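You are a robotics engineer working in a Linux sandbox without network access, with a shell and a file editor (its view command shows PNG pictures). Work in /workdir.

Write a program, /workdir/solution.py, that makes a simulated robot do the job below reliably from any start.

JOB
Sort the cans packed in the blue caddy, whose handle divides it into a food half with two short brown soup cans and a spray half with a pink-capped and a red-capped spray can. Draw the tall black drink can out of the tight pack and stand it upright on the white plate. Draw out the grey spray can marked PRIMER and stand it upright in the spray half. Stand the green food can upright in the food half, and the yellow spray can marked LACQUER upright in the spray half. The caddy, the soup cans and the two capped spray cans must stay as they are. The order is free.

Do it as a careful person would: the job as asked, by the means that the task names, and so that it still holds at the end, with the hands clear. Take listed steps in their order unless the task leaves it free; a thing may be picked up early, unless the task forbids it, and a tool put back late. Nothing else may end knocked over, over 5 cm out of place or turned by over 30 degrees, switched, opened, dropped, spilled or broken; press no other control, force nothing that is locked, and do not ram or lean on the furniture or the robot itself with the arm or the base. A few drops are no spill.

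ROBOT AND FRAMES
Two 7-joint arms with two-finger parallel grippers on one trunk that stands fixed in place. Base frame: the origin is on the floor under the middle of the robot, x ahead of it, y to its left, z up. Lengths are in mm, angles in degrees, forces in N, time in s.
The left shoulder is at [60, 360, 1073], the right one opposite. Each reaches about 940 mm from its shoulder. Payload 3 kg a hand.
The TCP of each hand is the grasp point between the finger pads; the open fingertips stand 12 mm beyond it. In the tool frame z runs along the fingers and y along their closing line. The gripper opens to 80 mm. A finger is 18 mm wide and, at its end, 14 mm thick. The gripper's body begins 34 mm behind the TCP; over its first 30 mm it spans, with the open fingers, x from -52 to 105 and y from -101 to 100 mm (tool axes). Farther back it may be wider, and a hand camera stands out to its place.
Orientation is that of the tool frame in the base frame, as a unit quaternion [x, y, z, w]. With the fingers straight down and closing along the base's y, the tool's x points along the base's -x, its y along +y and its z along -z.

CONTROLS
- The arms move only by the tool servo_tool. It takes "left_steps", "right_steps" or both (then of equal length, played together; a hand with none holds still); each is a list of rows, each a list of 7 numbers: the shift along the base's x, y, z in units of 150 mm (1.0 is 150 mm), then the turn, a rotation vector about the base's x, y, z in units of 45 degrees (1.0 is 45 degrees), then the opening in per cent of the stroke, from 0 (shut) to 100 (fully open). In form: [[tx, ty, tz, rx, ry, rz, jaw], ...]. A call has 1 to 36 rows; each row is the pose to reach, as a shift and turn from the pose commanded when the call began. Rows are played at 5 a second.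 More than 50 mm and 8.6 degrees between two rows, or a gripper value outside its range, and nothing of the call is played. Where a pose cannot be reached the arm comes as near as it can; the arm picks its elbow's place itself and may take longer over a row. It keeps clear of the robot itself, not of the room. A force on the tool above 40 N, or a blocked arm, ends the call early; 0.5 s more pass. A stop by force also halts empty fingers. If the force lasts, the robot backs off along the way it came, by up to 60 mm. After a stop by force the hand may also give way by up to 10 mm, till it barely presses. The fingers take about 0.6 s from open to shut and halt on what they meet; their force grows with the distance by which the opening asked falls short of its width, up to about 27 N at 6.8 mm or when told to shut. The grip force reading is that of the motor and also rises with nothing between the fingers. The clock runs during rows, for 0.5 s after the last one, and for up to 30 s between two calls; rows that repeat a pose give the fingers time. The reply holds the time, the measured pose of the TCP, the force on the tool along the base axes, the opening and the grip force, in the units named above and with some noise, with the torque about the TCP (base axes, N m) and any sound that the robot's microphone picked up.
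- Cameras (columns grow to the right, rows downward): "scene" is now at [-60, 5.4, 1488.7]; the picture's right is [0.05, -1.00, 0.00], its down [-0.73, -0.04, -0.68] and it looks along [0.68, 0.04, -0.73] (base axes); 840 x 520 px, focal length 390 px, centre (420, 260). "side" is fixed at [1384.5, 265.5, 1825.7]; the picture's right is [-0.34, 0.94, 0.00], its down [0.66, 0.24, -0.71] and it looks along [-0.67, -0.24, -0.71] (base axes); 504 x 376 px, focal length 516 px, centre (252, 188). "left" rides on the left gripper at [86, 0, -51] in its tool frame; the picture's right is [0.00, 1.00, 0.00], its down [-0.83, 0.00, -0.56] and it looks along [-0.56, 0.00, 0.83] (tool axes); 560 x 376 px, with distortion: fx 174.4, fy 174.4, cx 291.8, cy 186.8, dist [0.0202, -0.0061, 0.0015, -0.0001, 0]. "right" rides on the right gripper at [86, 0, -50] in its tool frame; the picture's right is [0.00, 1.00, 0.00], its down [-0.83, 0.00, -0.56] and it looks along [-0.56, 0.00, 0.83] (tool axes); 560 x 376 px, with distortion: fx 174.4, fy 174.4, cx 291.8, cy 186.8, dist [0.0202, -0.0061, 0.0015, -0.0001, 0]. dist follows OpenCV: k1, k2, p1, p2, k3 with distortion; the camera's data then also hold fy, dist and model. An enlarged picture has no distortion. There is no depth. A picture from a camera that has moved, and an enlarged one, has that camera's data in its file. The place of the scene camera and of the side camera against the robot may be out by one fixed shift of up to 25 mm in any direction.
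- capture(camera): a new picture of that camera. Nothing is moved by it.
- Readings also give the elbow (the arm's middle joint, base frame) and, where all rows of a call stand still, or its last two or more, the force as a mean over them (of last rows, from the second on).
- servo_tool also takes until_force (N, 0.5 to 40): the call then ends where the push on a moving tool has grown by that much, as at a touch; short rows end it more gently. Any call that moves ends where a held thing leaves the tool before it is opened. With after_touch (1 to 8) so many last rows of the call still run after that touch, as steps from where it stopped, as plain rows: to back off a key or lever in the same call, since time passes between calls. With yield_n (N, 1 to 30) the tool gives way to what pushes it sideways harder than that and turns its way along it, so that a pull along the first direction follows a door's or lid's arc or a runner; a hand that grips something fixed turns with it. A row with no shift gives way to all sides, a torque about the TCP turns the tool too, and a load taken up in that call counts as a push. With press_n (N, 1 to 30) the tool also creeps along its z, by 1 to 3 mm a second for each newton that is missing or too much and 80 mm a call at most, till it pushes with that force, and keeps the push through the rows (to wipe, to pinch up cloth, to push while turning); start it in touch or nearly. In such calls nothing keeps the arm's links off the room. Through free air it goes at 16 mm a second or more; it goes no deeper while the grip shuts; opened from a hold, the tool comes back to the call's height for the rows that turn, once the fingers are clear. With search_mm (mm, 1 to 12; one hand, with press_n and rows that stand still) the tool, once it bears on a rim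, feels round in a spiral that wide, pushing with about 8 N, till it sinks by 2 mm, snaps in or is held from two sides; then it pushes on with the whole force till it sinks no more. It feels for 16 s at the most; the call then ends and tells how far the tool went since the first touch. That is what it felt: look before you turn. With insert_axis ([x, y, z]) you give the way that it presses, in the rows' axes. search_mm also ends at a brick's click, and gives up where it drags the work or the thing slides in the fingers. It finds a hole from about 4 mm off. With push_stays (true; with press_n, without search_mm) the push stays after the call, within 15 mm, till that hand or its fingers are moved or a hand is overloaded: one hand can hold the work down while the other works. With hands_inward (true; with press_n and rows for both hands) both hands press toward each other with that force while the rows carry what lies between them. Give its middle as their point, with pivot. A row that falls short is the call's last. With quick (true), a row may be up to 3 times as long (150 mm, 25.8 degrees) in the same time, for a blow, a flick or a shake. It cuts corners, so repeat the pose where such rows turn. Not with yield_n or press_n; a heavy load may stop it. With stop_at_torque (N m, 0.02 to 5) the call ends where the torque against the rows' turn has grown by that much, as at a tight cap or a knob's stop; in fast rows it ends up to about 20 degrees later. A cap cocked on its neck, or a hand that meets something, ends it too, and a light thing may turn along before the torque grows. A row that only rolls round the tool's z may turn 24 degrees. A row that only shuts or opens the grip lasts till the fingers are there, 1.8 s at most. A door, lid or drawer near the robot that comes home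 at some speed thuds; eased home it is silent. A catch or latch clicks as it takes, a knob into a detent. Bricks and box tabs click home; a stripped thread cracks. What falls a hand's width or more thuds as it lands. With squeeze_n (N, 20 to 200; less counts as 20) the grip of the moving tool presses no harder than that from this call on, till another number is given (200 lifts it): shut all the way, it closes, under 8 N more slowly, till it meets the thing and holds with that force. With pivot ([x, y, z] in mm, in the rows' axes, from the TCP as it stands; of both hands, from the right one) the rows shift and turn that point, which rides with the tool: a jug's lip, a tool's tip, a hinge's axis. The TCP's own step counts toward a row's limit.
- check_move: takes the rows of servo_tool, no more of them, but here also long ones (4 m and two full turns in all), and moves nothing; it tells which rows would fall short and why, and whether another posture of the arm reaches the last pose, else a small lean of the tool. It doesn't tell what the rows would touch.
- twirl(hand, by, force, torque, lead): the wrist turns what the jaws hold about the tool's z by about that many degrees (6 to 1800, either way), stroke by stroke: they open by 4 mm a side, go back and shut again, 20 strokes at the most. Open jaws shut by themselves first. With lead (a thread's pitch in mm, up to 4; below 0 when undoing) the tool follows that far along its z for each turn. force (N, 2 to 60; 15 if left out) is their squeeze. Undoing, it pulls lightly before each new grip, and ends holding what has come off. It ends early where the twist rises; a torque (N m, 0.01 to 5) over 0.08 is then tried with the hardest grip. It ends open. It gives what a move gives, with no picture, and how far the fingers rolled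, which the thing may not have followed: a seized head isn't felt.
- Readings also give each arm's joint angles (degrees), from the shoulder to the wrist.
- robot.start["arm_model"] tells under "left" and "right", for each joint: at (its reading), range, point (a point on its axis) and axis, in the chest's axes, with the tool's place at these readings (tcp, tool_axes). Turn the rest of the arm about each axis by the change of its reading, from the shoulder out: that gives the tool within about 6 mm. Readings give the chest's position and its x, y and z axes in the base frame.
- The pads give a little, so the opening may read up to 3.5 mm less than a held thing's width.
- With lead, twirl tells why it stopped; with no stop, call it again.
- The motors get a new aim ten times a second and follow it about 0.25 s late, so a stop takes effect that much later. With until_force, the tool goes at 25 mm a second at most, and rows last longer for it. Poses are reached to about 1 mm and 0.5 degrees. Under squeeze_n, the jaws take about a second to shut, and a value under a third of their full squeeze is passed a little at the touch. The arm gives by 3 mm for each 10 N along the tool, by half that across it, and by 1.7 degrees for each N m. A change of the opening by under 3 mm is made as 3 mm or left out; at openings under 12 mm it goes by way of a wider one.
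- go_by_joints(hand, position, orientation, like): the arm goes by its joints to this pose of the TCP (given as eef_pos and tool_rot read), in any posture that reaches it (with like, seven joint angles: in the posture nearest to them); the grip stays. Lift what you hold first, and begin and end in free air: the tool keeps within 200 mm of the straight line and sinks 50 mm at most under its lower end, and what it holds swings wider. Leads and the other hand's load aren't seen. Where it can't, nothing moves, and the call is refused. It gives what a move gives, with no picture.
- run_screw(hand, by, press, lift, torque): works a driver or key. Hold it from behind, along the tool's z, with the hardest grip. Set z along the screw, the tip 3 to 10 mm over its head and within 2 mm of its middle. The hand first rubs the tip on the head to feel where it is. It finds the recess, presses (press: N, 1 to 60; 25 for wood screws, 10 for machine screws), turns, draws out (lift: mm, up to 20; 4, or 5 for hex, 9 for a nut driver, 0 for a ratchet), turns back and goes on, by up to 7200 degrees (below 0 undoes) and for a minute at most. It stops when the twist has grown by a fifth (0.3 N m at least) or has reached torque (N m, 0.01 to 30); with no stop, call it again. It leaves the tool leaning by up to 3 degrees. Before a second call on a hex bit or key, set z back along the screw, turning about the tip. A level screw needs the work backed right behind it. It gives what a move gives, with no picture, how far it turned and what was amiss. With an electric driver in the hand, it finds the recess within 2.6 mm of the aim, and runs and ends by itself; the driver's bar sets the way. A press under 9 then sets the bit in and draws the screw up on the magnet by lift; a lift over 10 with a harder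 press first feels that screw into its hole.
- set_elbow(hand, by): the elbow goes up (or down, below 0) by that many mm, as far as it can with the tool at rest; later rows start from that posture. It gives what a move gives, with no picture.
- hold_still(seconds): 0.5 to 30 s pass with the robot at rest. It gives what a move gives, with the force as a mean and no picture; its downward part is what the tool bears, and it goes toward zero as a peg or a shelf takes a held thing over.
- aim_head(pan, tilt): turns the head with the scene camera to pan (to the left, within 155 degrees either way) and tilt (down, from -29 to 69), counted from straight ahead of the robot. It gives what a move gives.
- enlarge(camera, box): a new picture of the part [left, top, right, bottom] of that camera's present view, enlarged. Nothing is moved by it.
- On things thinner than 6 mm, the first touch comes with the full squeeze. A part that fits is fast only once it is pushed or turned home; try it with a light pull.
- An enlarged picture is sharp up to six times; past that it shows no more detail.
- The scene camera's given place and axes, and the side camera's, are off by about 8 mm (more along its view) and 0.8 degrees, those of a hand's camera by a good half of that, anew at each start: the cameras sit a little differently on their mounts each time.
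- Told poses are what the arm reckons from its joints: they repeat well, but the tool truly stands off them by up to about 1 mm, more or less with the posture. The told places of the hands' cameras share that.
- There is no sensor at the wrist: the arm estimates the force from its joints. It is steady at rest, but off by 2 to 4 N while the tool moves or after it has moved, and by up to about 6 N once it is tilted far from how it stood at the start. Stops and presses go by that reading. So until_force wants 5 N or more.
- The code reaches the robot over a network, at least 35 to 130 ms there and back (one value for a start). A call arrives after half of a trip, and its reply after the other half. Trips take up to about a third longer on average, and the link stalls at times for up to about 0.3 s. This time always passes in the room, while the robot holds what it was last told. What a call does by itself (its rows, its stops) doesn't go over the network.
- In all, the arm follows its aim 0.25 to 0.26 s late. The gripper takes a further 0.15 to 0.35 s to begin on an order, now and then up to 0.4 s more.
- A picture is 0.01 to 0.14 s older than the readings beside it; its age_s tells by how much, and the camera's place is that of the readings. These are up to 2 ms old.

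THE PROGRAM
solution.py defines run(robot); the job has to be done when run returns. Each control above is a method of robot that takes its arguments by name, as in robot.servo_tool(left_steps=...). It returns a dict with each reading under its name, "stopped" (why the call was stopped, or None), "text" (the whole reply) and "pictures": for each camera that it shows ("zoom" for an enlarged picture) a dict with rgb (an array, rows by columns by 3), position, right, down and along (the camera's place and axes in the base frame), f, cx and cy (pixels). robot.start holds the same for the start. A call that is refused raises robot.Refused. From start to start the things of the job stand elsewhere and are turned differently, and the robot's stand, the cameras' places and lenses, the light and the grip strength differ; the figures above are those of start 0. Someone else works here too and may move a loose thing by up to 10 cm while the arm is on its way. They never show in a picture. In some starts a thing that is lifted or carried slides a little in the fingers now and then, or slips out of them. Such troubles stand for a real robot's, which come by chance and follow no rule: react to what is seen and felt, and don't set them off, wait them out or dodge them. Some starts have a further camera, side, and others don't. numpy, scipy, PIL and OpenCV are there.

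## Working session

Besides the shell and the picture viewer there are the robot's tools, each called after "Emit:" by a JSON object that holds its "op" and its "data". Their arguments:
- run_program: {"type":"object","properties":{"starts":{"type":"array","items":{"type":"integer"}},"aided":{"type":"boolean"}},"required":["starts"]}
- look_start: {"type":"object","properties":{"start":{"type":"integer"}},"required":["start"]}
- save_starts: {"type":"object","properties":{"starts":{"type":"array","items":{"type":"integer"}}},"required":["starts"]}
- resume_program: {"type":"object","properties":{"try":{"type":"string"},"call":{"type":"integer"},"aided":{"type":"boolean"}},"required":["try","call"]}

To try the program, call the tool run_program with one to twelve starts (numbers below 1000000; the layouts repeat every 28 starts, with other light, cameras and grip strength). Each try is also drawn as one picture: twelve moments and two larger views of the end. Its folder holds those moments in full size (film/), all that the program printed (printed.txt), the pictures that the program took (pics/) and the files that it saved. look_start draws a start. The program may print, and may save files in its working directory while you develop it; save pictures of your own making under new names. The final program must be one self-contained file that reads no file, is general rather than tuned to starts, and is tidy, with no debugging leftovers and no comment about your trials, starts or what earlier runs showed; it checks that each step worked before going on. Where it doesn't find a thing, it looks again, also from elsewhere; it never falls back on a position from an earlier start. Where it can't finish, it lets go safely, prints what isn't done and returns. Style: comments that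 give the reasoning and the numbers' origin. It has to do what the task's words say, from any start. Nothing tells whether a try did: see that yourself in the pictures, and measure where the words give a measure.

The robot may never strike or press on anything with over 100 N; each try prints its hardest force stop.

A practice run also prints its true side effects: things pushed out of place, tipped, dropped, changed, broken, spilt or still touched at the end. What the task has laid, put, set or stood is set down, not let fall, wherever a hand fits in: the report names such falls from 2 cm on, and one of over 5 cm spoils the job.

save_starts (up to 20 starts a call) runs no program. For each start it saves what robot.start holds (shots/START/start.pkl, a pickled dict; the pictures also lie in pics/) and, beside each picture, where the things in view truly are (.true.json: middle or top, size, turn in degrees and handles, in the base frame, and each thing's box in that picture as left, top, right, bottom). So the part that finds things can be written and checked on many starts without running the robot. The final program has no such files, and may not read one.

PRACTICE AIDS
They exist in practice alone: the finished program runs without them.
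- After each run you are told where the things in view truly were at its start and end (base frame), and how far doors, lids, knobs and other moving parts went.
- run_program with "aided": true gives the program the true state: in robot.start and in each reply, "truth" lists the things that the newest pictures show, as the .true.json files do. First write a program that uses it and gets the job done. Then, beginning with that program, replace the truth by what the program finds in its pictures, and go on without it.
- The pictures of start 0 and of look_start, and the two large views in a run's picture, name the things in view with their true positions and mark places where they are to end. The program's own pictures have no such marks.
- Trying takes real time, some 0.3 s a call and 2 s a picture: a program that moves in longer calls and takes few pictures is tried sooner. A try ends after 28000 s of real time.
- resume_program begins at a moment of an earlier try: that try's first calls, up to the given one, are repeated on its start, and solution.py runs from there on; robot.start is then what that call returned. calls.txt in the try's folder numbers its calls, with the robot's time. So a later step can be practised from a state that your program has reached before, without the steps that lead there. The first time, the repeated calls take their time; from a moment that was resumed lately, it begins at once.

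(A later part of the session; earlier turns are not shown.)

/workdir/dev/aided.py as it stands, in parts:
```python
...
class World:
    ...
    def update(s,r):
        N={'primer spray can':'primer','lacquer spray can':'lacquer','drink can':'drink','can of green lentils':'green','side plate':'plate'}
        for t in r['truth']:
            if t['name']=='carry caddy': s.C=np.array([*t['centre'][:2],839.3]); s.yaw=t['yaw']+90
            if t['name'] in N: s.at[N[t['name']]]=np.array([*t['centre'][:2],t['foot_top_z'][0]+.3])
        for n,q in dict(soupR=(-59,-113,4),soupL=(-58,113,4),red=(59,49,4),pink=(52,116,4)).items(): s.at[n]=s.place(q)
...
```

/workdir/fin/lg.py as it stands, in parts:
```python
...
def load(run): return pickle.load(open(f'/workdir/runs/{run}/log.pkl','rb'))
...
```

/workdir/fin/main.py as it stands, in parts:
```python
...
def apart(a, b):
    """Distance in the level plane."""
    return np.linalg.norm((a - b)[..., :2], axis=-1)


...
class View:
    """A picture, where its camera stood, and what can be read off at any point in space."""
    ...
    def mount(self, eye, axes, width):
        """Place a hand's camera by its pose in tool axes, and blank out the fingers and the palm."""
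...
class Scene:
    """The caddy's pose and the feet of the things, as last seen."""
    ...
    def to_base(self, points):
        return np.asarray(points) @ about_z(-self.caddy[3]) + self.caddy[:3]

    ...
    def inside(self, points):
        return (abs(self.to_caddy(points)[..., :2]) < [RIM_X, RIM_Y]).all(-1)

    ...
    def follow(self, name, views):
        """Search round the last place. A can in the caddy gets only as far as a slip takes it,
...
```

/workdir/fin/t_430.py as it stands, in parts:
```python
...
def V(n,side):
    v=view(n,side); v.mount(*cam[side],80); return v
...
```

View /workdir/fin/t430c.png

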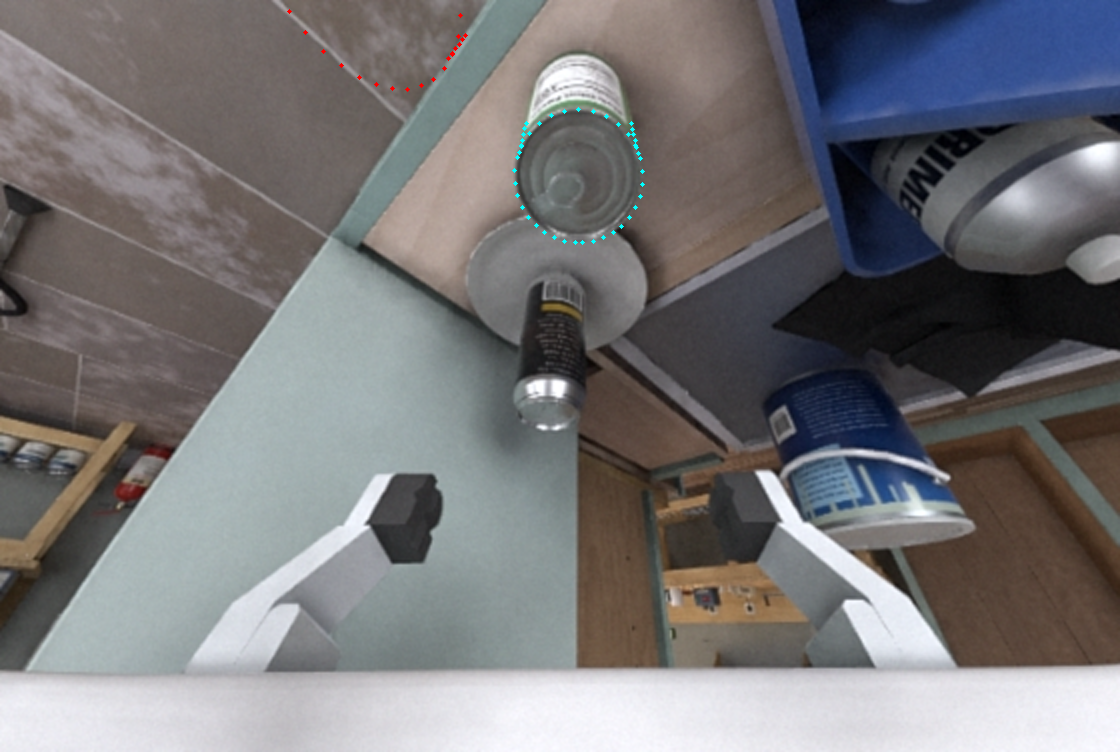

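```bash
cd /workdir/fin; cat > t_stay.py <<'EOF'
import glob, pickle, sys, collections, numpy as np
import main, main_v5
from main import *
import t_430
def scene(mod,caddy,name,foot):
    s=mod.Scene(np.array(caddy,float)); s.feet[name]=np.array(foot,float); return s
for n in (220,250):
    for mod in (main_v5,main):
        s=scene(mod,[720.7,188.6,839.2,-.7],'green can',[661.6,-101.4,839.2]); ok=s.follow('green can',[t_430.V(n,'left')]); print(n,mod.__name__,ok,s.feet['green can'].round(1))
def mk(l):
    v=View.__new__(View); v.__dict__.update(l[2]); v.rgb=v.rgb.astype(np.float32); v.maps={}; v.open=np.ones(v.rgb.shape[:2],np.float32)
    if l[4]: v.mount(*l[4],l[3])
    return v
rng=np.random.default_rng(0); C=collections.Counter()
for f in sorted(glob.glob('/workdir/runs/01[5-7]_*/log.pkl')):
    L=pickle.load(open(f,'rb')); VL=[l for l in L if l[0]=='view']; cad=[l[1] for l in L if l[0]=='survey'][0]
    for l in L:
        if l[0]!='search' or l[1] not in('green can','lacquer') or len(l[2])!=1 or l[4]<.46: continue
        name,foot=l[1],l[3]; vl=VL[l[2][0]]
        if Scene(cad).inside(foot) or vl[2]['tool'][0][2]-cad[2]<280: continue
        v=mk(vl)
        s=scene(main,cad,name,foot+[*rng.normal(0,2,2),0]); ok=s.follow(name,[v]); C[name,'stayed',bool(ok and apart(s.feet[name],foot)<3)]+=1
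        for _ in range(3):
            a=rng.uniform(0,6.28); d=rng.uniform(15,100); last=foot+d*np.array([np.cos(a),np.sin(a),0])
            if Scene(cad).inside(last): continue
            s=scene(main,cad,name,last); ok=s.follow(name,[v])
            r='unseen' if not ok else 'found' if apart(s.feet[name],foot)<4 else 'WRONG'
            C[name,'moved',r]+=1
            if r=='WRONG': print(f.split('/')[3],name,round(d),last.round(),s.feet[name].round(),foot.round())
for k in sorted(C): print(k,C[k])
EOF
time python3 t_stay.py; python3 mock.py 0 5 19 | grep -v tight | grep -E "==|calls|Not done|Stopped"
```

```text
220 main_v5 True [ 543.1 -111.5  839.2]
220 main True [ 661.6 -100.3  839.2]
250 main_v5 True [ 543.1 -110.8  839.2]
250 main True [659.  -98.4 839.2]
015_start29037 green can 51 [619.  27. 840.] [612. 126. 844.] [634. -22. 840.]
015_start32148 green can 28 [585. -35. 840.] [611.  76. 844.] [599. -59. 840.]
015_start34222 lacquer 94 [ 619. -130.  841.] [525. -79. 841.] [684. -62. 841.]
015_start34222 green can 77 [459. -12. 841.] [559.  78. 845.] [526. -52. 841.]
015_start36296 green can 22 [610. -27. 838.] [660.  77. 842.] [625. -43. 838.]
015_start38370 green can 27 [592. -28. 838.] [560.  78. 842.] [592. -55. 838.]
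015_start38370 green can 89 [467.  -4. 838.] [559.  78. 842.] [538. -59. 838.]
015_start38370 green can 93 [ 550. -152.  838.] [538. -57. 838.] [541. -60. 838.]
015_start38370 green can 21 [556. -44. 838.] [538. -57. 838.] [541. -60. 838.]
015_start38370 green can 89 [621. -22. 838.] [538. -57. 838.] [541. -60. 838.]
015_start39407 green can 84 [611. -43. 840.] [662.  75. 844.] [694. -53. 840.]
015_start40444 green can 55 [649. -34. 839.] [611.  77. 843.] [599. -59. 839.]
015_start40444 green can 51 [553. -37. 839.] [611.  77. 843.] [599. -59. 839.]
015_start40444 green can 30 [583. -35. 839.] [611.  77. 843.] [601. -58. 839.]
015_start40444 green can 79 [539.  -9. 839.] [611.  77. 843.] [601. -58. 839.]
016_start101235 green can 45 [666. -81. 839.] [611.  28. 843.] [ 627. -104.  839.]
016_start102384 green can 65 [631.  -1. 839.] [610.  78. 843.] [600. -58. 839.]
016_start103533 green can 39 [527. -45. 840.] [611.  76. 844.] [565. -55. 840.]
016_start104682 green can 21 [634. -33. 839.] [658.  79. 844.] [629. -54. 839.]
016_start108129 green can 89 [679.  35. 839.] [612. 127. 843.] [601.  -9. 839.]
016_start110427 green can 32 [617. -34. 839.] [611.  76. 843.] [598. -60. 839.]
016_start110427 green can 59 [545. -35. 839.] [611.  76. 843.] [598. -60. 839.]
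016_start111576 green can 55 [560. -70. 839.] [609.  26. 843.] [ 599. -110.  839.]
016_start112725 green can 76 [610. -41. 839.] [560.  77. 843.] [534. -44. 839.]
016_start113874 green can 47 [624. -15. 839.] [661.  75. 843.] [643. -58. 839.]
016_start115023 green can 36 [522. -11. 839.] [561.  77. 843.] [540. -42. 839.]
016_start115023 green can 51 [589. -48. 839.] [560.  77. 843.] [538. -42. 839.]
017_start200009 green can 79 [719.   1. 838.] [661.  79. 842.] [668. -59. 838.]
017_start200102 green can 73 [735. -26. 838.] [663.  78. 842.] [710. -95. 838.]
017_start200102 green can 55 [737. -45. 838.] [663.  77. 842.] [714. -95. 838.]
017_start200102 green can 26 [681. -44. 838.] [660.  78. 842.] [664. -63. 838.]
('green can', 'moved', 'WRONG') 30
('green can', 'moved', 'found') 134
('green can', 'moved', 'unseen') 17
('green can', 'stayed', False) 2
('green can', 'stayed', True) 63
('lacquer', 'moved', 'WRONG') 1
('lacquer', 'moved', 'found') 133
('lacquer', 'stayed', True) 46
== 0 [670. 190.] [  24. -256.] [ -70. -250.] [ -59. -438.]
182 calls 219 s {'lac': [68.0, -36.0, 4.0], 'gre': [-63.0, 0.0, 4.0], 'pri': [71.0, -114.0, 4.0], 'dri': [-59.0, -438.0, 6.0]}
== 5 [720. 190.] [  95. -252.] [ -99. -236.] [   0. -410.]
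182 calls 220 s {'lac': [68.0, -36.0, 4.0], 'gre': [-63.0, 0.0, 4.0], 'pri': [71.0, -114.0, 4.0], 'dri': [0.0, -410.0, 6.0]}
== 19 [670. 140.] [-104. -355.] [ -34. -236.] [  59. -433.]
182 calls 220 s {'lac': [68.0, -36.0, 4.0], 'gre': [-63.0, 0.0, 4.0], 'pri': [71.0, -114.0, 4.0], 'dri': [59.0, -433.0, 6.0]}
real	0m45.692s
user	0m45.672s
sys	0m0.848s
```

```bash
cd /workdir/fin; python3 - <<'EOF'
s=open('t_stay.py').read()
s=s[:s.index('rng=')]+'''
rng=np.random.default_rng(0); C=collections.Counter()
for f in sorted(glob.glob('/workdir/runs/01[5-7]_*/log.pkl')):
    L=pickle.load(open(f,'rb')); VL=[l for l in L if l[0]=='view']; cad=[l[1] for l in L if l[0]=='survey'][0]
    S=Scene(cad); others={'soup can':S.to_base((-59,113,4)),'other soup can':S.to_base((-59,-113,4))}
    green=[l[3] for l in L if l[0]=='search' and l[1]=='green can'][0]
    for l in L:
        if l[0]!='search' or l[1] not in('green can','lacquer') or len(l[2])!=1 or l[4]<.46: continue
        name,foot=l[1],l[3]; vl=VL[l[2][0]]
        if S.inside(foot) or vl[2]['tool'][0][2]-cad[2]<280: continue
        v=mk(vl)
        for k in range(4):
            a=rng.uniform(0,6.28); d=rng.uniform(15,100) if k else rng.uniform(0,4); last=foot+d*np.array([np.cos(a),np.sin(a),0])
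            if S.inside(last): continue
            for mod in (main_v5,main):
                s=scene(mod,cad,name,last); s.feet.update(others)
                if name=='lacquer': s.feet['green can']=green
                ok=s.follow(name,[v])
                r='unseen' if not ok else 'found' if apart(s.feet[name],foot)<6 else 'WRONG'
                C[name,'moved' if k else 'stayed',r,mod.__name__]+=1
                if r=='WRONG': print(mod.__name__,f.split('/')[3],name,round(d),last.round(),s.feet[name].round(),foot.round())
for k in sorted(C): print(k,C[k])
'''
open('t_stay.py','w').write(s)
EOF
python3 t_stay.py | tail -n +5
```

```text
('green can', 'moved', 'found', 'main') 156
('green can', 'moved', 'found', 'main_v5') 156
('green can', 'moved', 'unseen', 'main') 22
('green can', 'moved', 'unseen', 'main_v5') 22
('green can', 'stayed', 'found', 'main') 65
('green can', 'stayed', 'found', 'main_v5') 65
('lacquer', 'moved', 'found', 'main') 128
('lacquer', 'moved', 'found', 'main_v5') 128
('lacquer', 'stayed', 'found', 'main') 46
('lacquer', 'stayed', 'found', 'main_v5') 46
```

```bash
cd /workdir; cp fin/main.py fin/main_v6.py; cp fin/main.py solution.py; python3 -m py_compile solution.py; md5sum solution.py; python3 -c "
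L=[15,17,18,21,23,24,26,27,14,2,7,19]
print([28*(19000+61*i)+l for i,l in enumerate(L)])"
```

```text
368b4f7284aed8839e3ad429f56f4a72  solution.py
[532015, 533725, 535434, 537145, 538855, 540564, 542274, 543983, 545678, 547374, 549087, 550807]
```

Emit:
{"op": "run_program", "data": {"starts": [532015,533725,535434,537145,538855,540564,542274,543983,545678,547374,549087,550807]}}

```text
start 532015: the program ran to its end; ended at 264 s after 200 calls; force stops 0; side effects: none; picture: runs/022_start532015/film.png
truly, at the start (base frame, mm): drink can middle [612.0, 176.0, 926.0], turned -90.0 degrees; side plate middle [653.0, -279.0, 849.0], turned 2.0 degrees; primer spray can middle [611.0, 104.0, 934.0], turned -90.0 degrees; can of green lentils middle [629.0, -105.0, 894.0], turned 176.0 degrees; caddy top [612.0, 140.0, 843.0], turned -90.0 degrees; lacquer spray can middle [740.0, -110.0, 930.0], turned -90.0 degrees; primer can button middle [611.0, 104.0, 1037.0], slid to -0.0 (shut 0.0, open 4.0); lid middle [722.0, 256.0, 1035.0], turned -90.0 degrees; lacquer can button middle [740.0, -110.0, 1032.0], slid to -0.0 (shut 0.0, open 4.0); lid middle [728.0, 189.0, 997.0], turned -90.0 degrees; can of soup middle [612.0, 253.0, 898.0], turned -90.0 degrees; carry caddy middle [670.0, 140.0, 945.0], turned -90.0 degrees; air freshener can middle [727.0, 258.0, 943.0], turned -90.0 degrees; penetrating oil can middle [729.0, 189.0, 925.0], turned -90.0 degrees; can of soup middle [611.0, 27.0, 898.0], turned -90.0 degrees
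truly, at the end (base frame, mm): drink can middle [654.0, -279.0, 928.0], turned -149.0 degrees; side plate middle [653.0, -279.0, 849.0], turned 2.0 degrees; primer spray can middle [743.0, 27.0, 934.0], turned -38.0 degrees; can of green lentils middle [605.0, 139.0, 898.0], turned -115.0 degrees; lacquer spray can middle [739.0, 106.0, 934.0], turned -26.0 degrees
truly, parts that move: primer can button slides from 0 (shut) to 4 (open) mm: -0 at the start, -0 to -0 on the way, -0 at the end; lacquer can button slides from 0 (shut) to 4 (open) mm: -0 at the start, -0 to -0 on the way, -0 at the end; paint tin handle turns from 0 (shut) to 205 (open) degrees: -0 at the start, -0 to -0 on the way, -0 at the end
The lacquer stands in the spray half.
The primer stands in the spray half.
The drink can stands on the plate.
The green can stands in the food half.

start 533725: the program ran to its end; ended at 256 s after 200 calls; force stops 0; side effects: none; picture: runs/022_start533725/film.png
truly, at the start (base frame, mm): drink can middle [612.0, 226.0, 926.0], turned -90.0 degrees; side plate middle [670.0, -220.0, 849.0], turned -90.0 degrees; primer spray can middle [611.0, 154.0, 934.0], turned -90.0 degrees; can of green lentils middle [566.0, -56.0, 895.0], turned 3.0 degrees; lacquer spray can middle [740.0, -60.0, 930.0], turned -90.0 degrees; primer can button middle [611.0, 154.0, 1037.0], slid to -0.0 (shut 0.0, open 4.0); lacquer can button middle [740.0, -60.0, 1032.0], slid to -0.0 (shut 0.0, open 4.0); lid middle [722.0, 306.0, 1035.0], turned -90.0 degrees; can of soup middle [612.0, 303.0, 898.0], turned -90.0 degrees; lid middle [728.0, 239.0, 997.0], turned -90.0 degrees; carry caddy middle [670.0, 190.0, 945.0], turned -90.0 degrees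; can of soup middle [611.0, 77.0, 898.0], turned -90.0 degrees; penetrating oil can middle [729.0, 239.0, 925.0], turned -90.0 degrees; air freshener can middle [727.0, 308.0, 943.0], turned -90.0 degrees
truly, at the end (base frame, mm): drink can middle [668.0, -219.0, 928.0], turned -149.0 degrees; side plate middle [670.0, -220.0, 849.0], turned -90.0 degrees; primer spray can middle [739.0, 77.0, 934.0], turned -39.0 degrees; can of green lentils middle [609.0, 188.0, 898.0], turned 70.0 degrees; lacquer spray can middle [740.0, 155.0, 934.0], turned -23.0 degrees
truly, parts that move: primer can button slides from 0 (shut) to 4 (open) mm: -0 at the start, -0 to -0 on the way, -0 at the end; lacquer can button slides from 0 (shut) to 4 (open) mm: -0 at the start, -0 to -0 on the way, -0 at the end; paint tin handle turns from 0 (shut) to 205 (open) degrees: -0 at the start, -0 to -0 on the way, -0 at the end
The lacquer stands in the spray half.
The primer stands in the spray half.
The drink can stands on the plate.
The green can stands in the food half.

start 535434: the program ran to its end; ended at 321 s after 239 calls; force stops 0; side effects: none; picture: runs/022_start535434/film.png
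truly, at the start (base frame, mm): drink can middle [662.0, 226.0, 926.0], turned -90.0 degrees; side plate middle [708.0, -255.0, 849.0], turned 3.0 degrees; primer spray can middle [661.0, 154.0, 934.0], turned -90.0 degrees; can of green lentils middle [630.0, -56.0, 895.0], turned -164.0 degrees; lacquer spray can middle [740.0, -65.0, 930.0], turned 94.0 degrees; primer can button middle [661.0, 154.0, 1037.0], slid to -0.0 (shut 0.0, open 4.0); lid middle [772.0, 306.0, 1035.0], turned -90.0 degrees; lacquer can button middle [740.0, -65.0, 1032.0], slid to -0.0 (shut 0.0, open 4.0); lid middle [778.0, 239.0, 997.0], turned -90.0 degrees; can of soup middle [662.0, 303.0, 898.0], turned -90.0 degrees; air freshener can middle [778.0, 308.0, 943.0], turned -90.0 degrees; carry caddy middle [720.0, 190.0, 945.0], turned -90.0 degrees; penetrating oil can middle [779.0, 239.0, 925.0], turned -90.0 degrees; can of soup middle [661.0, 77.0, 898.0], turned -90.0 degrees
truly, at the end (base frame, mm): drink can middle [704.0, -253.0, 928.0], turned -152.0 degrees; side plate middle [708.0, -255.0, 849.0], turned 3.0 degrees; primer spray can middle [793.0, 77.0, 934.0], turned -39.0 degrees; can of green lentils middle [655.0, 191.0, 898.0], turned -98.0 degrees; lacquer spray can middle [790.0, 155.0, 934.0], turned 155.0 degrees
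truly, parts that move: primer can button slides from 0 (shut) to 4 (open) mm: -0 at the start, -0 to -0 on the way, -0 at the end; lacquer can button slides from 0 (shut) to 4 (open) mm: -0 at the start, -0 to -0 on the way, -0 at the end; paint tin handle turns from 0 (shut) to 205 (open) degrees: -0 at the start, -0 to -0 on the way, -0 at the end
drink can: the drink can slid in the fingers
The lacquer stands in the spray half.
The primer stands in the spray half.
The drink can stands on the plate.
The green can stands in the food half.

start 537145: the program ran to its end; ended at 375 s after 281 calls; force stops 0; side effects: none; picture: runs/022_start537145/film.png
truly, at the start (base frame, mm): drink can middle [612.0, 276.0, 926.0], turned -90.0 degrees; side plate middle [632.0, -192.0, 849.0], turned -93.0 degrees; primer spray can middle [611.0, 204.0, 934.0], turned -90.0 degrees; can of green lentils middle [600.0, -10.0, 894.0], turned -90.0 degrees; lacquer spray can middle [711.0, -5.0, 930.0], turned 126.0 degrees; primer can button middle [611.0, 204.0, 1037.0], slid to -0.0 (shut 0.0, open 4.0); lid middle [722.0, 356.0, 1035.0], turned -90.0 degrees; lacquer can button middle [711.0, -5.0, 1032.0], slid to -0.0 (shut 0.0, open 4.0); lid middle [728.0, 290.0, 997.0], turned -90.0 degrees; can of soup middle [612.0, 353.0, 898.0], turned -90.0 degrees; air freshener can middle [727.0, 359.0, 943.0], turned -90.0 degrees; carry caddy middle [670.0, 240.0, 945.0], turned -90.0 degrees; penetrating oil can middle [729.0, 290.0, 925.0], turned -90.0 degrees; can of soup middle [611.0, 127.0, 898.0], turned -90.0 degrees
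truly, at the end (base frame, mm): drink can middle [634.0, -191.0, 928.0], turned -151.0 degrees; side plate middle [632.0, -192.0, 849.0], turned -93.0 degrees; primer spray can middle [740.0, 128.0, 934.0], turned -43.0 degrees; can of green lentils middle [608.0, 240.0, 898.0], turned -27.0 degrees; lacquer spray can middle [738.0, 206.0, 934.0], turned -173.0 degrees
truly, parts that move: primer can button slides from 0 (shut) to 4 (open) mm: -0 at the start, -0 to -0 on the way, -0 at the end; lacquer can button slides from 0 (shut) to 4 (open) mm: -0 at the start, -0 to -0 on the way, -0 at the end; paint tin handle turns from 0 (shut) to 205 (open) degrees: -0 at the start, -0 to -0 on the way, -0 at the end
drink can: the drink can slid in the fingers
green can: the green can slid in the fingers
The lacquer stands in the spray half.
The primer stands in the spray half.
The drink can stands on the plate.
The green can stands in the food half.

start 538855: the program ran to its end; ended at 270 s after 210 calls; force stops 0; side effects: none; picture: runs/022_start538855/film.png
truly, at the start (base frame, mm): drink can middle [612.0, 226.0, 926.0], turned -90.0 degrees; side plate middle [670.0, -220.0, 849.0], turned -90.0 degrees; primer spray can middle [611.0, 154.0, 934.0], turned -90.0 degrees; can of green lentils middle [600.0, -60.0, 894.0], turned -90.0 degrees; caddy top [612.0, 190.0, 843.0], turned -90.0 degrees; lacquer spray can middle [777.0, -54.0, 930.0], turned -91.0 degrees; primer can button middle [611.0, 154.0, 1037.0], slid to -0.0 (shut 0.0, open 4.0); lid middle [722.0, 306.0, 1035.0], turned -90.0 degrees; lid middle [728.0, 239.0, 997.0], turned -90.0 degrees; can of soup middle [612.0, 303.0, 898.0], turned -90.0 degrees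; carry caddy middle [670.0, 190.0, 945.0], turned -90.0 degrees; air freshener can middle [727.0, 308.0, 943.0], turned -90.0 degrees; penetrating oil can middle [729.0, 239.0, 925.0], turned -90.0 degrees; can of soup middle [611.0, 77.0, 898.0], turned -90.0 degrees; lacquer can button middle [777.0, -54.0, 1033.0], slid to -0.0 (shut 0.0, open 4.0)
truly, at the end (base frame, mm): drink can middle [669.0, -221.0, 928.0], turned -149.0 degrees; side plate middle [670.0, -220.0, 849.0], turned -90.0 degrees; primer spray can middle [740.0, 78.0, 935.0], turned -39.0 degrees; can of green lentils middle [608.0, 190.0, 898.0], turned -27.0 degrees; lacquer spray can middle [739.0, 155.0, 935.0], turned -24.0 degrees
truly, parts that move: primer can button slides from 0 (shut) to 4 (open) mm: -0 at the start, -0 to -0 on the way, -0 at the end; lacquer can button slides from 0 (shut) to 4 (open) mm: -0 at the start, -0 to -0 on the way, -0 at the end; paint tin handle turns from 0 (shut) to 205 (open) degrees: -0 at the start, -0 to -0 on the way, -0 at the end
The lacquer stands in the spray half.
The primer stands in the spray half.
The drink can stands on the plate.
The green can stands in the food half.

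start 540564: the program ran to its end; ended at 275 s after 200 calls; force stops 0; side effects: none; picture: runs/022_start540564/film.png
truly, at the start (base frame, mm): drink can middle [612.0, 176.0, 926.0], turned -90.0 degrees; side plate middle [636.0, -304.0, 849.0], turned 104.0 degrees; primer spray can middle [611.0, 104.0, 934.0], turned -90.0 degrees; can of green lentils middle [600.0, -110.0, 894.0], turned -90.0 degrees; lacquer spray can middle [686.0, -128.0, 930.0], turned 7.0 degrees; lacquer can button middle [686.0, -128.0, 1032.0], slid to -0.0 (shut 0.0, open 4.0); primer can button middle [611.0, 104.0, 1037.0], slid to -0.0 (shut 0.0, open 4.0); lid middle [721.0, 256.0, 1035.0], turned -90.0 degrees; can of soup middle [612.0, 253.0, 898.0], turned -90.0 degrees; lid middle [728.0, 190.0, 997.0], turned -90.0 degrees; can of soup middle [611.0, 27.0, 898.0], turned -90.0 degrees; air freshener can middle [727.0, 259.0, 943.0], turned -90.0 degrees; carry caddy middle [670.0, 140.0, 945.0], turned -90.0 degrees; penetrating oil can middle [729.0, 190.0, 925.0], turned -90.0 degrees
truly, at the end (base frame, mm): drink can middle [636.0, -305.0, 928.0], turned -149.0 degrees; side plate middle [636.0, -304.0, 849.0], turned 104.0 degrees; primer spray can middle [742.0, 28.0, 934.0], turned -39.0 degrees; can of green lentils middle [608.0, 141.0, 898.0], turned -27.0 degrees; lacquer spray can middle [738.0, 105.0, 934.0], turned 81.0 degrees
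truly, parts that move: lacquer can button slides from 0 (shut) to 4 (open) mm: -0 at the start, -0 to -0 on the way, -0 at the end; primer can button slides from 0 (shut) to 4 (open) mm: -0 at the start, -0 to -0 on the way, -0 at the end
The lacquer stands in the spray half.
The primer stands in the spray half.
The drink can stands on the plate.
The green can stands in the food half.

start 542274: the program ran to its end; ended at 301 s after 231 calls; force stops 0; side effects: none; picture: runs/022_start542274/film.png
truly, at the start (base frame, mm): drink can middle [662.0, 226.0, 926.0], turned -90.0 degrees; side plate middle [720.0, -220.0, 849.0], turned -90.0 degrees; primer spray can middle [661.0, 154.0, 934.0], turned -90.0 degrees; can of green lentils middle [693.0, -59.0, 894.0], turned 85.0 degrees; lacquer spray can middle [790.0, -60.0, 930.0], turned -90.0 degrees; primer can button middle [661.0, 154.0, 1037.0], slid to -0.0 (shut 0.0, open 4.0); lacquer can button middle [790.0, -60.0, 1032.0], slid to -0.0 (shut 0.0, open 4.0); lid middle [772.0, 306.0, 1035.0], turned -90.0 degrees; can of soup middle [661.0, 77.0, 898.0], turned -90.0 degrees; lid middle [778.0, 239.0, 997.0], turned -90.0 degrees; can of soup middle [662.0, 303.0, 898.0], turned -90.0 degrees; carry caddy middle [720.0, 190.0, 945.0], turned -90.0 degrees; air freshener can middle [777.0, 308.0, 943.0], turned -90.0 degrees; penetrating oil can middle [779.0, 239.0, 925.0], turned -90.0 degrees
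truly, at the end (base frame, mm): drink can middle [723.0, -218.0, 928.0], turned -149.0 degrees; side plate middle [720.0, -220.0, 849.0], turned -90.0 degrees; primer spray can middle [792.0, 74.0, 935.0], turned -42.0 degrees; can of green lentils middle [659.0, 190.0, 898.0], turned 109.0 degrees; lacquer spray can middle [788.0, 154.0, 935.0], turned -30.0 degrees
truly, parts that move: primer can button slides from 0 (shut) to 4 (open) mm: -0 at the start, -0 to -0 on the way, -0 at the end; lacquer can button slides from 0 (shut) to 4 (open) mm: -0 at the start, -0 to -0 on the way, -0 at the end; paint tin handle turns from 0 (shut) to 205 (open) degrees: -0 at the start, -0 to -0 on the way, -0 at the end
green can: the green can is no longer in front of the fingers
The lacquer stands in the spray half.
The primer stands in the spray half.
The drink can stands on the plate.
The green can stands in the food half.

start 543983: the program ran to its end; ended at 322 s after 236 calls; force stops 0; side effects: none; picture: runs/022_start543983/film.png
truly, at the start (base frame, mm): drink can middle [562.0, 226.0, 926.0], turned -90.0 degrees; side plate middle [600.0, -238.0, 849.0], turned -87.0 degrees; primer spray can middle [561.0, 154.0, 934.0], turned -90.0 degrees; can of green lentils middle [541.0, -43.0, 894.0], turned -90.0 degrees; lacquer spray can middle [709.0, -56.0, 930.0], turned -39.0 degrees; primer can button middle [561.0, 154.0, 1037.0], slid to -0.0 (shut 0.0, open 4.0); lid middle [672.0, 306.0, 1035.0], turned -90.0 degrees; lid middle [678.0, 239.0, 997.0], turned -90.0 degrees; can of soup middle [562.0, 303.0, 898.0], turned -90.0 degrees; lacquer can button middle [709.0, -56.0, 1033.0], slid to -0.0 (shut 0.0, open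 4.0); air freshener can middle [677.0, 308.0, 943.0], turned -90.0 degrees; carry caddy middle [620.0, 190.0, 945.0], turned -90.0 degrees; penetrating oil can middle [679.0, 239.0, 925.0], turned -90.0 degrees; can of soup middle [561.0, 77.0, 898.0], turned -90.0 degrees
truly, at the end (base frame, mm): drink can middle [601.0, -237.0, 928.0], turned -148.0 degrees; side plate middle [600.0, -238.0, 849.0], turned -87.0 degrees; primer spray can middle [690.0, 74.0, 935.0], turned -38.0 degrees; can of green lentils middle [560.0, 190.0, 898.0], turned -61.0 degrees; lacquer spray can middle [688.0, 155.0, 935.0], turned 27.0 degrees; lid middle [672.0, 306.0, 1035.0], turned -90.0 degrees; can of soup middle [562.0, 303.0, 898.0], turned -90.0 degrees
truly, parts that move: primer can button slides from 0 (shut) to 4 (open) mm: -0 at the start, -0 to -0 on the way, -0 at the end; lacquer can button slides from 0 (shut) to 4 (open) mm: -0 at the start, -0 to -0 on the way, -0 at the end; paint tin handle turns from 0 (shut) to 205 (open) degrees: -0 at the start, -0 to -0 on the way, -0 at the end
green can: the green can is no longer in front of the fingers
The lacquer stands in the spray half.
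The primer stands in the spray half.
The drink can stands on the plate.
The green can stands in the food half.

start 545678: the program ran to its end; ended at 269 s after 199 calls; force stops 0; side effects: none; picture: runs/022_start545678/film.png
truly, at the start (base frame, mm): drink can middle [662.0, 226.0, 926.0], turned -90.0 degrees; side plate middle [773.0, -226.0, 849.0], turned -76.0 degrees; primer spray can middle [661.0, 154.0, 934.0], turned -90.0 degrees; can of green lentils middle [634.0, -50.0, 895.0], turned -4.0 degrees; lacquer spray can middle [790.0, -60.0, 930.0], turned -90.0 degrees; primer can button middle [661.0, 154.0, 1037.0], slid to -0.0 (shut 0.0, open 4.0); lid middle [772.0, 306.0, 1035.0], turned -90.0 degrees; lacquer can button middle [790.0, -60.0, 1032.0], slid to -0.0 (shut 0.0, open 4.0); can of soup middle [662.0, 303.0, 898.0], turned -90.0 degrees; lid middle [778.0, 239.0, 997.0], turned -90.0 degrees; air freshener can middle [777.0, 308.0, 943.0], turned -90.0 degrees; carry caddy middle [720.0, 190.0, 945.0], turned -90.0 degrees; penetrating oil can middle [779.0, 239.0, 925.0], turned -90.0 degrees; can of soup middle [661.0, 77.0, 898.0], turned -90.0 degrees
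truly, at the end (base frame, mm): drink can middle [773.0, -227.0, 928.0], turned -149.0 degrees; side plate middle [773.0, -226.0, 849.0], turned -76.0 degrees; primer spray can middle [790.0, 74.0, 935.0], turned -43.0 degrees; can of green lentils middle [658.0, 188.0, 898.0], turned 72.0 degrees; lacquer spray can middle [788.0, 154.0, 935.0], turned -20.0 degrees
truly, parts that move: primer can button slides from 0 (shut) to 4 (open) mm: -0 at the start, -0 to -0 on the way, -0 at the end; lacquer can button slides from 0 (shut) to 4 (open) mm: -0 at the start, -0 to -0 on the way, -0 at the end; paint tin handle turns from 0 (shut) to 205 (open) degrees: -0 at the start, -0 to -0 on the way, -0 at the end
The lacquer stands in the spray half.
The primer stands in the spray half.
The drink can stands on the plate.
The green can stands in the food half.

start 547374: the program ran to its end; ended at 267 s after 203 calls; force stops 0; side effects: none; picture: runs/022_start547374/film.png
truly, at the start (base frame, mm): drink can middle [562.0, 176.0, 926.0], turned -90.0 degrees; side plate middle [627.0, -288.0, 849.0], turned 174.0 degrees; primer spray can middle [561.0, 104.0, 934.0], turned -90.0 degrees; caddy top [679.0, 140.0, 844.0], turned -90.0 degrees; can of green lentils middle [563.0, -102.0, 894.0], turned 114.0 degrees; lacquer spray can middle [711.0, -100.0, 930.0], turned 170.0 degrees; primer can button middle [561.0, 104.0, 1037.0], slid to -0.0 (shut 0.0, open 4.0); lid middle [672.0, 256.0, 1035.0], turned -90.0 degrees; can of soup middle [562.0, 253.0, 898.0], turned -90.0 degrees; lid middle [678.0, 190.0, 997.0], turned -90.0 degrees; lacquer can button middle [711.0, -100.0, 1032.0], slid to -0.0 (shut 0.0, open 4.0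); air freshener can middle [677.0, 259.0, 943.0], turned -90.0 degrees; carry caddy middle [620.0, 140.0, 945.0], turned -90.0 degrees; penetrating oil can middle [679.0, 190.0, 925.0], turned -90.0 degrees; can of soup middle [561.0, 27.0, 898.0], turned -90.0 degrees
truly, at the end (base frame, mm): drink can middle [626.0, -288.0, 928.0], turned -148.0 degrees; side plate middle [627.0, -288.0, 849.0], turned 174.0 degrees; primer spray can middle [691.0, 25.0, 934.0], turned -43.0 degrees; caddy top [680.0, 139.0, 843.0], turned -90.0 degrees; can of green lentils middle [560.0, 140.0, 898.0], turned -175.0 degrees; lacquer spray can middle [689.0, 105.0, 934.0], turned -119.0 degrees; lid middle [673.0, 256.0, 1034.0], turned -90.0 degrees; can of soup middle [562.0, 253.0, 898.0], turned -90.0 degrees
truly, parts that move: primer can button slides from 0 (shut) to 4 (open) mm: -0 at the start, -0 to -0 on the way, -0 at the end; lacquer can button slides from 0 (shut) to 4 (open) mm: -0 at the start, -0 to -0 on the way, -0 at the end; paint tin handle turns from 0 (shut) to 205 (open) degrees: -0 at the start, -0 to -0 on the way, -0 at the end
The lacquer stands in the spray half.
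The primer stands in the spray half.
The drink can stands on the plate.
The green can stands in the food half.

start 549087: the program ran to its end; ended at 257 s after 200 calls; force stops 0; side effects: none; picture: runs/022_start549087/film.png
truly, at the start (base frame, mm): drink can middle [612.0, 226.0, 926.0], turned -90.0 degrees; side plate middle [717.0, -254.0, 849.0], turned -167.0 degrees; primer spray can middle [611.0, 154.0, 934.0], turned -90.0 degrees; caddy top [729.0, 189.0, 844.0], turned -90.0 degrees; can of green lentils middle [624.0, -50.0, 894.0], turned 168.0 degrees; lacquer spray can middle [720.0, -63.0, 930.0], turned 102.0 degrees; primer can button middle [611.0, 154.0, 1037.0], slid to -0.0 (shut 0.0, open 4.0); lid middle [722.0, 306.0, 1035.0], turned -90.0 degrees; lid middle [728.0, 239.0, 997.0], turned -90.0 degrees; lacquer can button middle [720.0, -63.0, 1032.0], slid to -0.0 (shut 0.0, open 4.0); can of soup middle [612.0, 303.0, 898.0], turned -90.0 degrees; air freshener can middle [727.0, 308.0, 943.0], turned -90.0 degrees; carry caddy middle [670.0, 190.0, 945.0], turned -90.0 degrees; penetrating oil can middle [729.0, 239.0, 925.0], turned -90.0 degrees; can of soup middle [611.0, 77.0, 898.0], turned -90.0 degrees
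truly, at the end (base frame, mm): drink can middle [715.0, -253.0, 928.0], turned -148.0 degrees; side plate middle [717.0, -254.0, 849.0], turned -167.0 degrees; primer spray can middle [742.0, 74.0, 935.0], turned -38.0 degrees; caddy top [730.0, 189.0, 844.0], turned -90.0 degrees; can of green lentils middle [608.0, 190.0, 898.0], turned -120.0 degrees; lacquer spray can middle [739.0, 154.0, 935.0], turned 169.0 degrees
truly, parts that move: primer can button slides from 0 (shut) to 4 (open) mm: -0 at the start, -0 to -0 on the way, -0 at the end; lacquer can button slides from 0 (shut) to 4 (open) mm: -0 at the start, -0 to -0 on the way, -0 at the end; paint tin handle turns from 0 (shut) to 205 (open) degrees: -0 at the start, -0 to -0 on the way, -0 at the end
The lacquer stands in the spray half.
The primer stands in the spray half.
The drink can stands on the plate.
The green can stands in the food half.

start 550807: the program ran to its end; ended at 274 s after 201 calls; force stops 0; side effects: none; picture: runs/022_start550807/film.png
truly, at the start (base frame, mm): drink can middle [612.0, 176.0, 926.0], turned -90.0 degrees; side plate middle [729.0, -293.0, 849.0], turned -93.0 degrees; primer spray can middle [611.0, 104.0, 934.0], turned -90.0 degrees; caddy top [729.0, 139.0, 844.0], turned -90.0 degrees; can of green lentils middle [636.0, -96.0, 894.0], turned -6.0 degrees; caddy top [612.0, 140.0, 843.0], turned -90.0 degrees; lacquer spray can middle [566.0, -215.0, 931.0], turned -140.0 degrees; lacquer can button middle [569.0, -215.0, 1033.0], slid to -0.0 (shut 0.0, open 4.0); primer can button middle [611.0, 104.0, 1037.0], slid to -0.0 (shut 0.0, open 4.0); lid middle [722.0, 256.0, 1035.0], turned -90.0 degrees; lid middle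 [728.0, 189.0, 997.0], turned -90.0 degrees; air freshener can middle [727.0, 258.0, 943.0], turned -90.0 degrees; can of soup middle [612.0, 253.0, 898.0], turned -90.0 degrees; carry caddy middle [670.0, 140.0, 945.0], turned -90.0 degrees; penetrating oil can middle [729.0, 189.0, 925.0], turned -90.0 degrees; can of soup middle [611.0, 27.0, 898.0], turned -90.0 degrees
truly, at the end (base frame, mm): drink can middle [730.0, -290.0, 928.0], turned -147.0 degrees; side plate middle [729.0, -293.0, 849.0], turned -93.0 degrees; primer spray can middle [743.0, 27.0, 934.0], turned -38.0 degrees; caddy top [730.0, 139.0, 843.0], turned -90.0 degrees; can of green lentils middle [608.0, 139.0, 898.0], turned 70.0 degrees; lacquer spray can middle [740.0, 105.0, 934.0], turned -57.0 degrees
truly, parts that move: lacquer can button slides from 0 (shut) to 4 (open) mm: -0 at the start, -0 to -0 on the way, -0 at the end; primer can button slides from 0 (shut) to 4 (open) mm: -0 at the start, -0 to -0 on the way, -0 at the end; paint tin handle turns from 0 (shut) to 205 (open) degrees: -0 at the start, -0 to -0 on the way, -0 at the end
The lacquer stands in the spray half.
The primer stands in the spray half.
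The drink can stands on the plate.
The green can stands in the food half.
```

```bash
cd /workdir; md5sum solution.py runs/022_start550807/solution.py; grep -n -i -E "trial|debug|pickle|open\(|truth" solution.py; ls runs/022_start542274/film runs/022_start543983/film | tr '\n' ' '; python3 - <<'EOF'
import cv2, numpy as np
rows=[cv2.imread(f'/workdir/runs/022_start{s}/film.png')[400:600] for s in (542274,543983)]
cv2.imwrite('/workdir/fin/moved_check.png', np.vstack(rows))
EOF
```

```text
368b4f7284aed8839e3ad429f56f4a72  solution.py
368b4f7284aed8839e3ad429f56f4a72  runs/022_start550807/solution.py
runs/022_start542274/film: 00_0s.png 01_18s.png 02_41s.png 03_66s.png 04_83s.png 05_99s.png 06_124s.png 07_149s.png 08_177s.png 09_208s.png 10_260s.png 11_301s.png  runs/022_start543983/film: 00_0s.png 01_17s.png 02_43s.png 03_64s.png 04_82s.png 05_107s.png 06_129s.png 07_163s.png 08_193s.png 09_228s.png 10_283s.png 11_322s.png 
```

View /workdir/fin/moved_check.png

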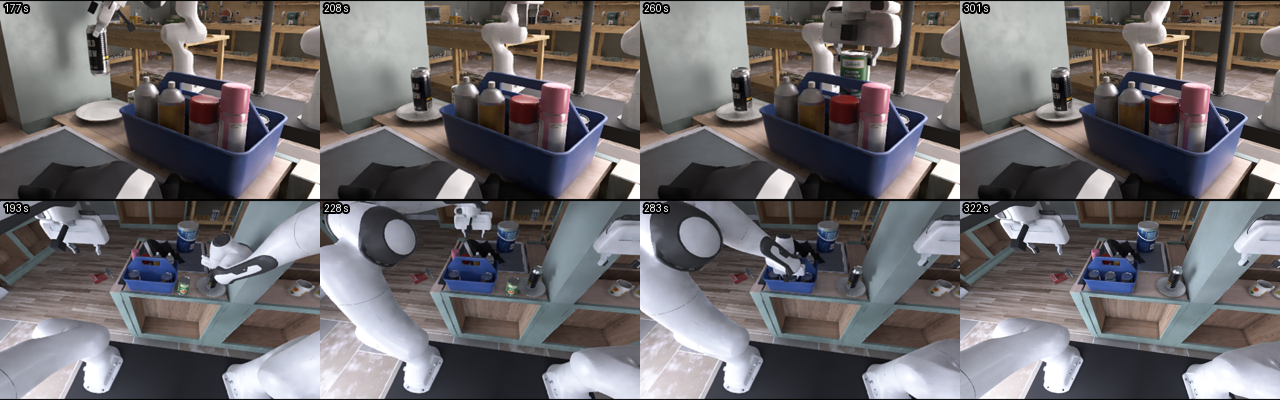

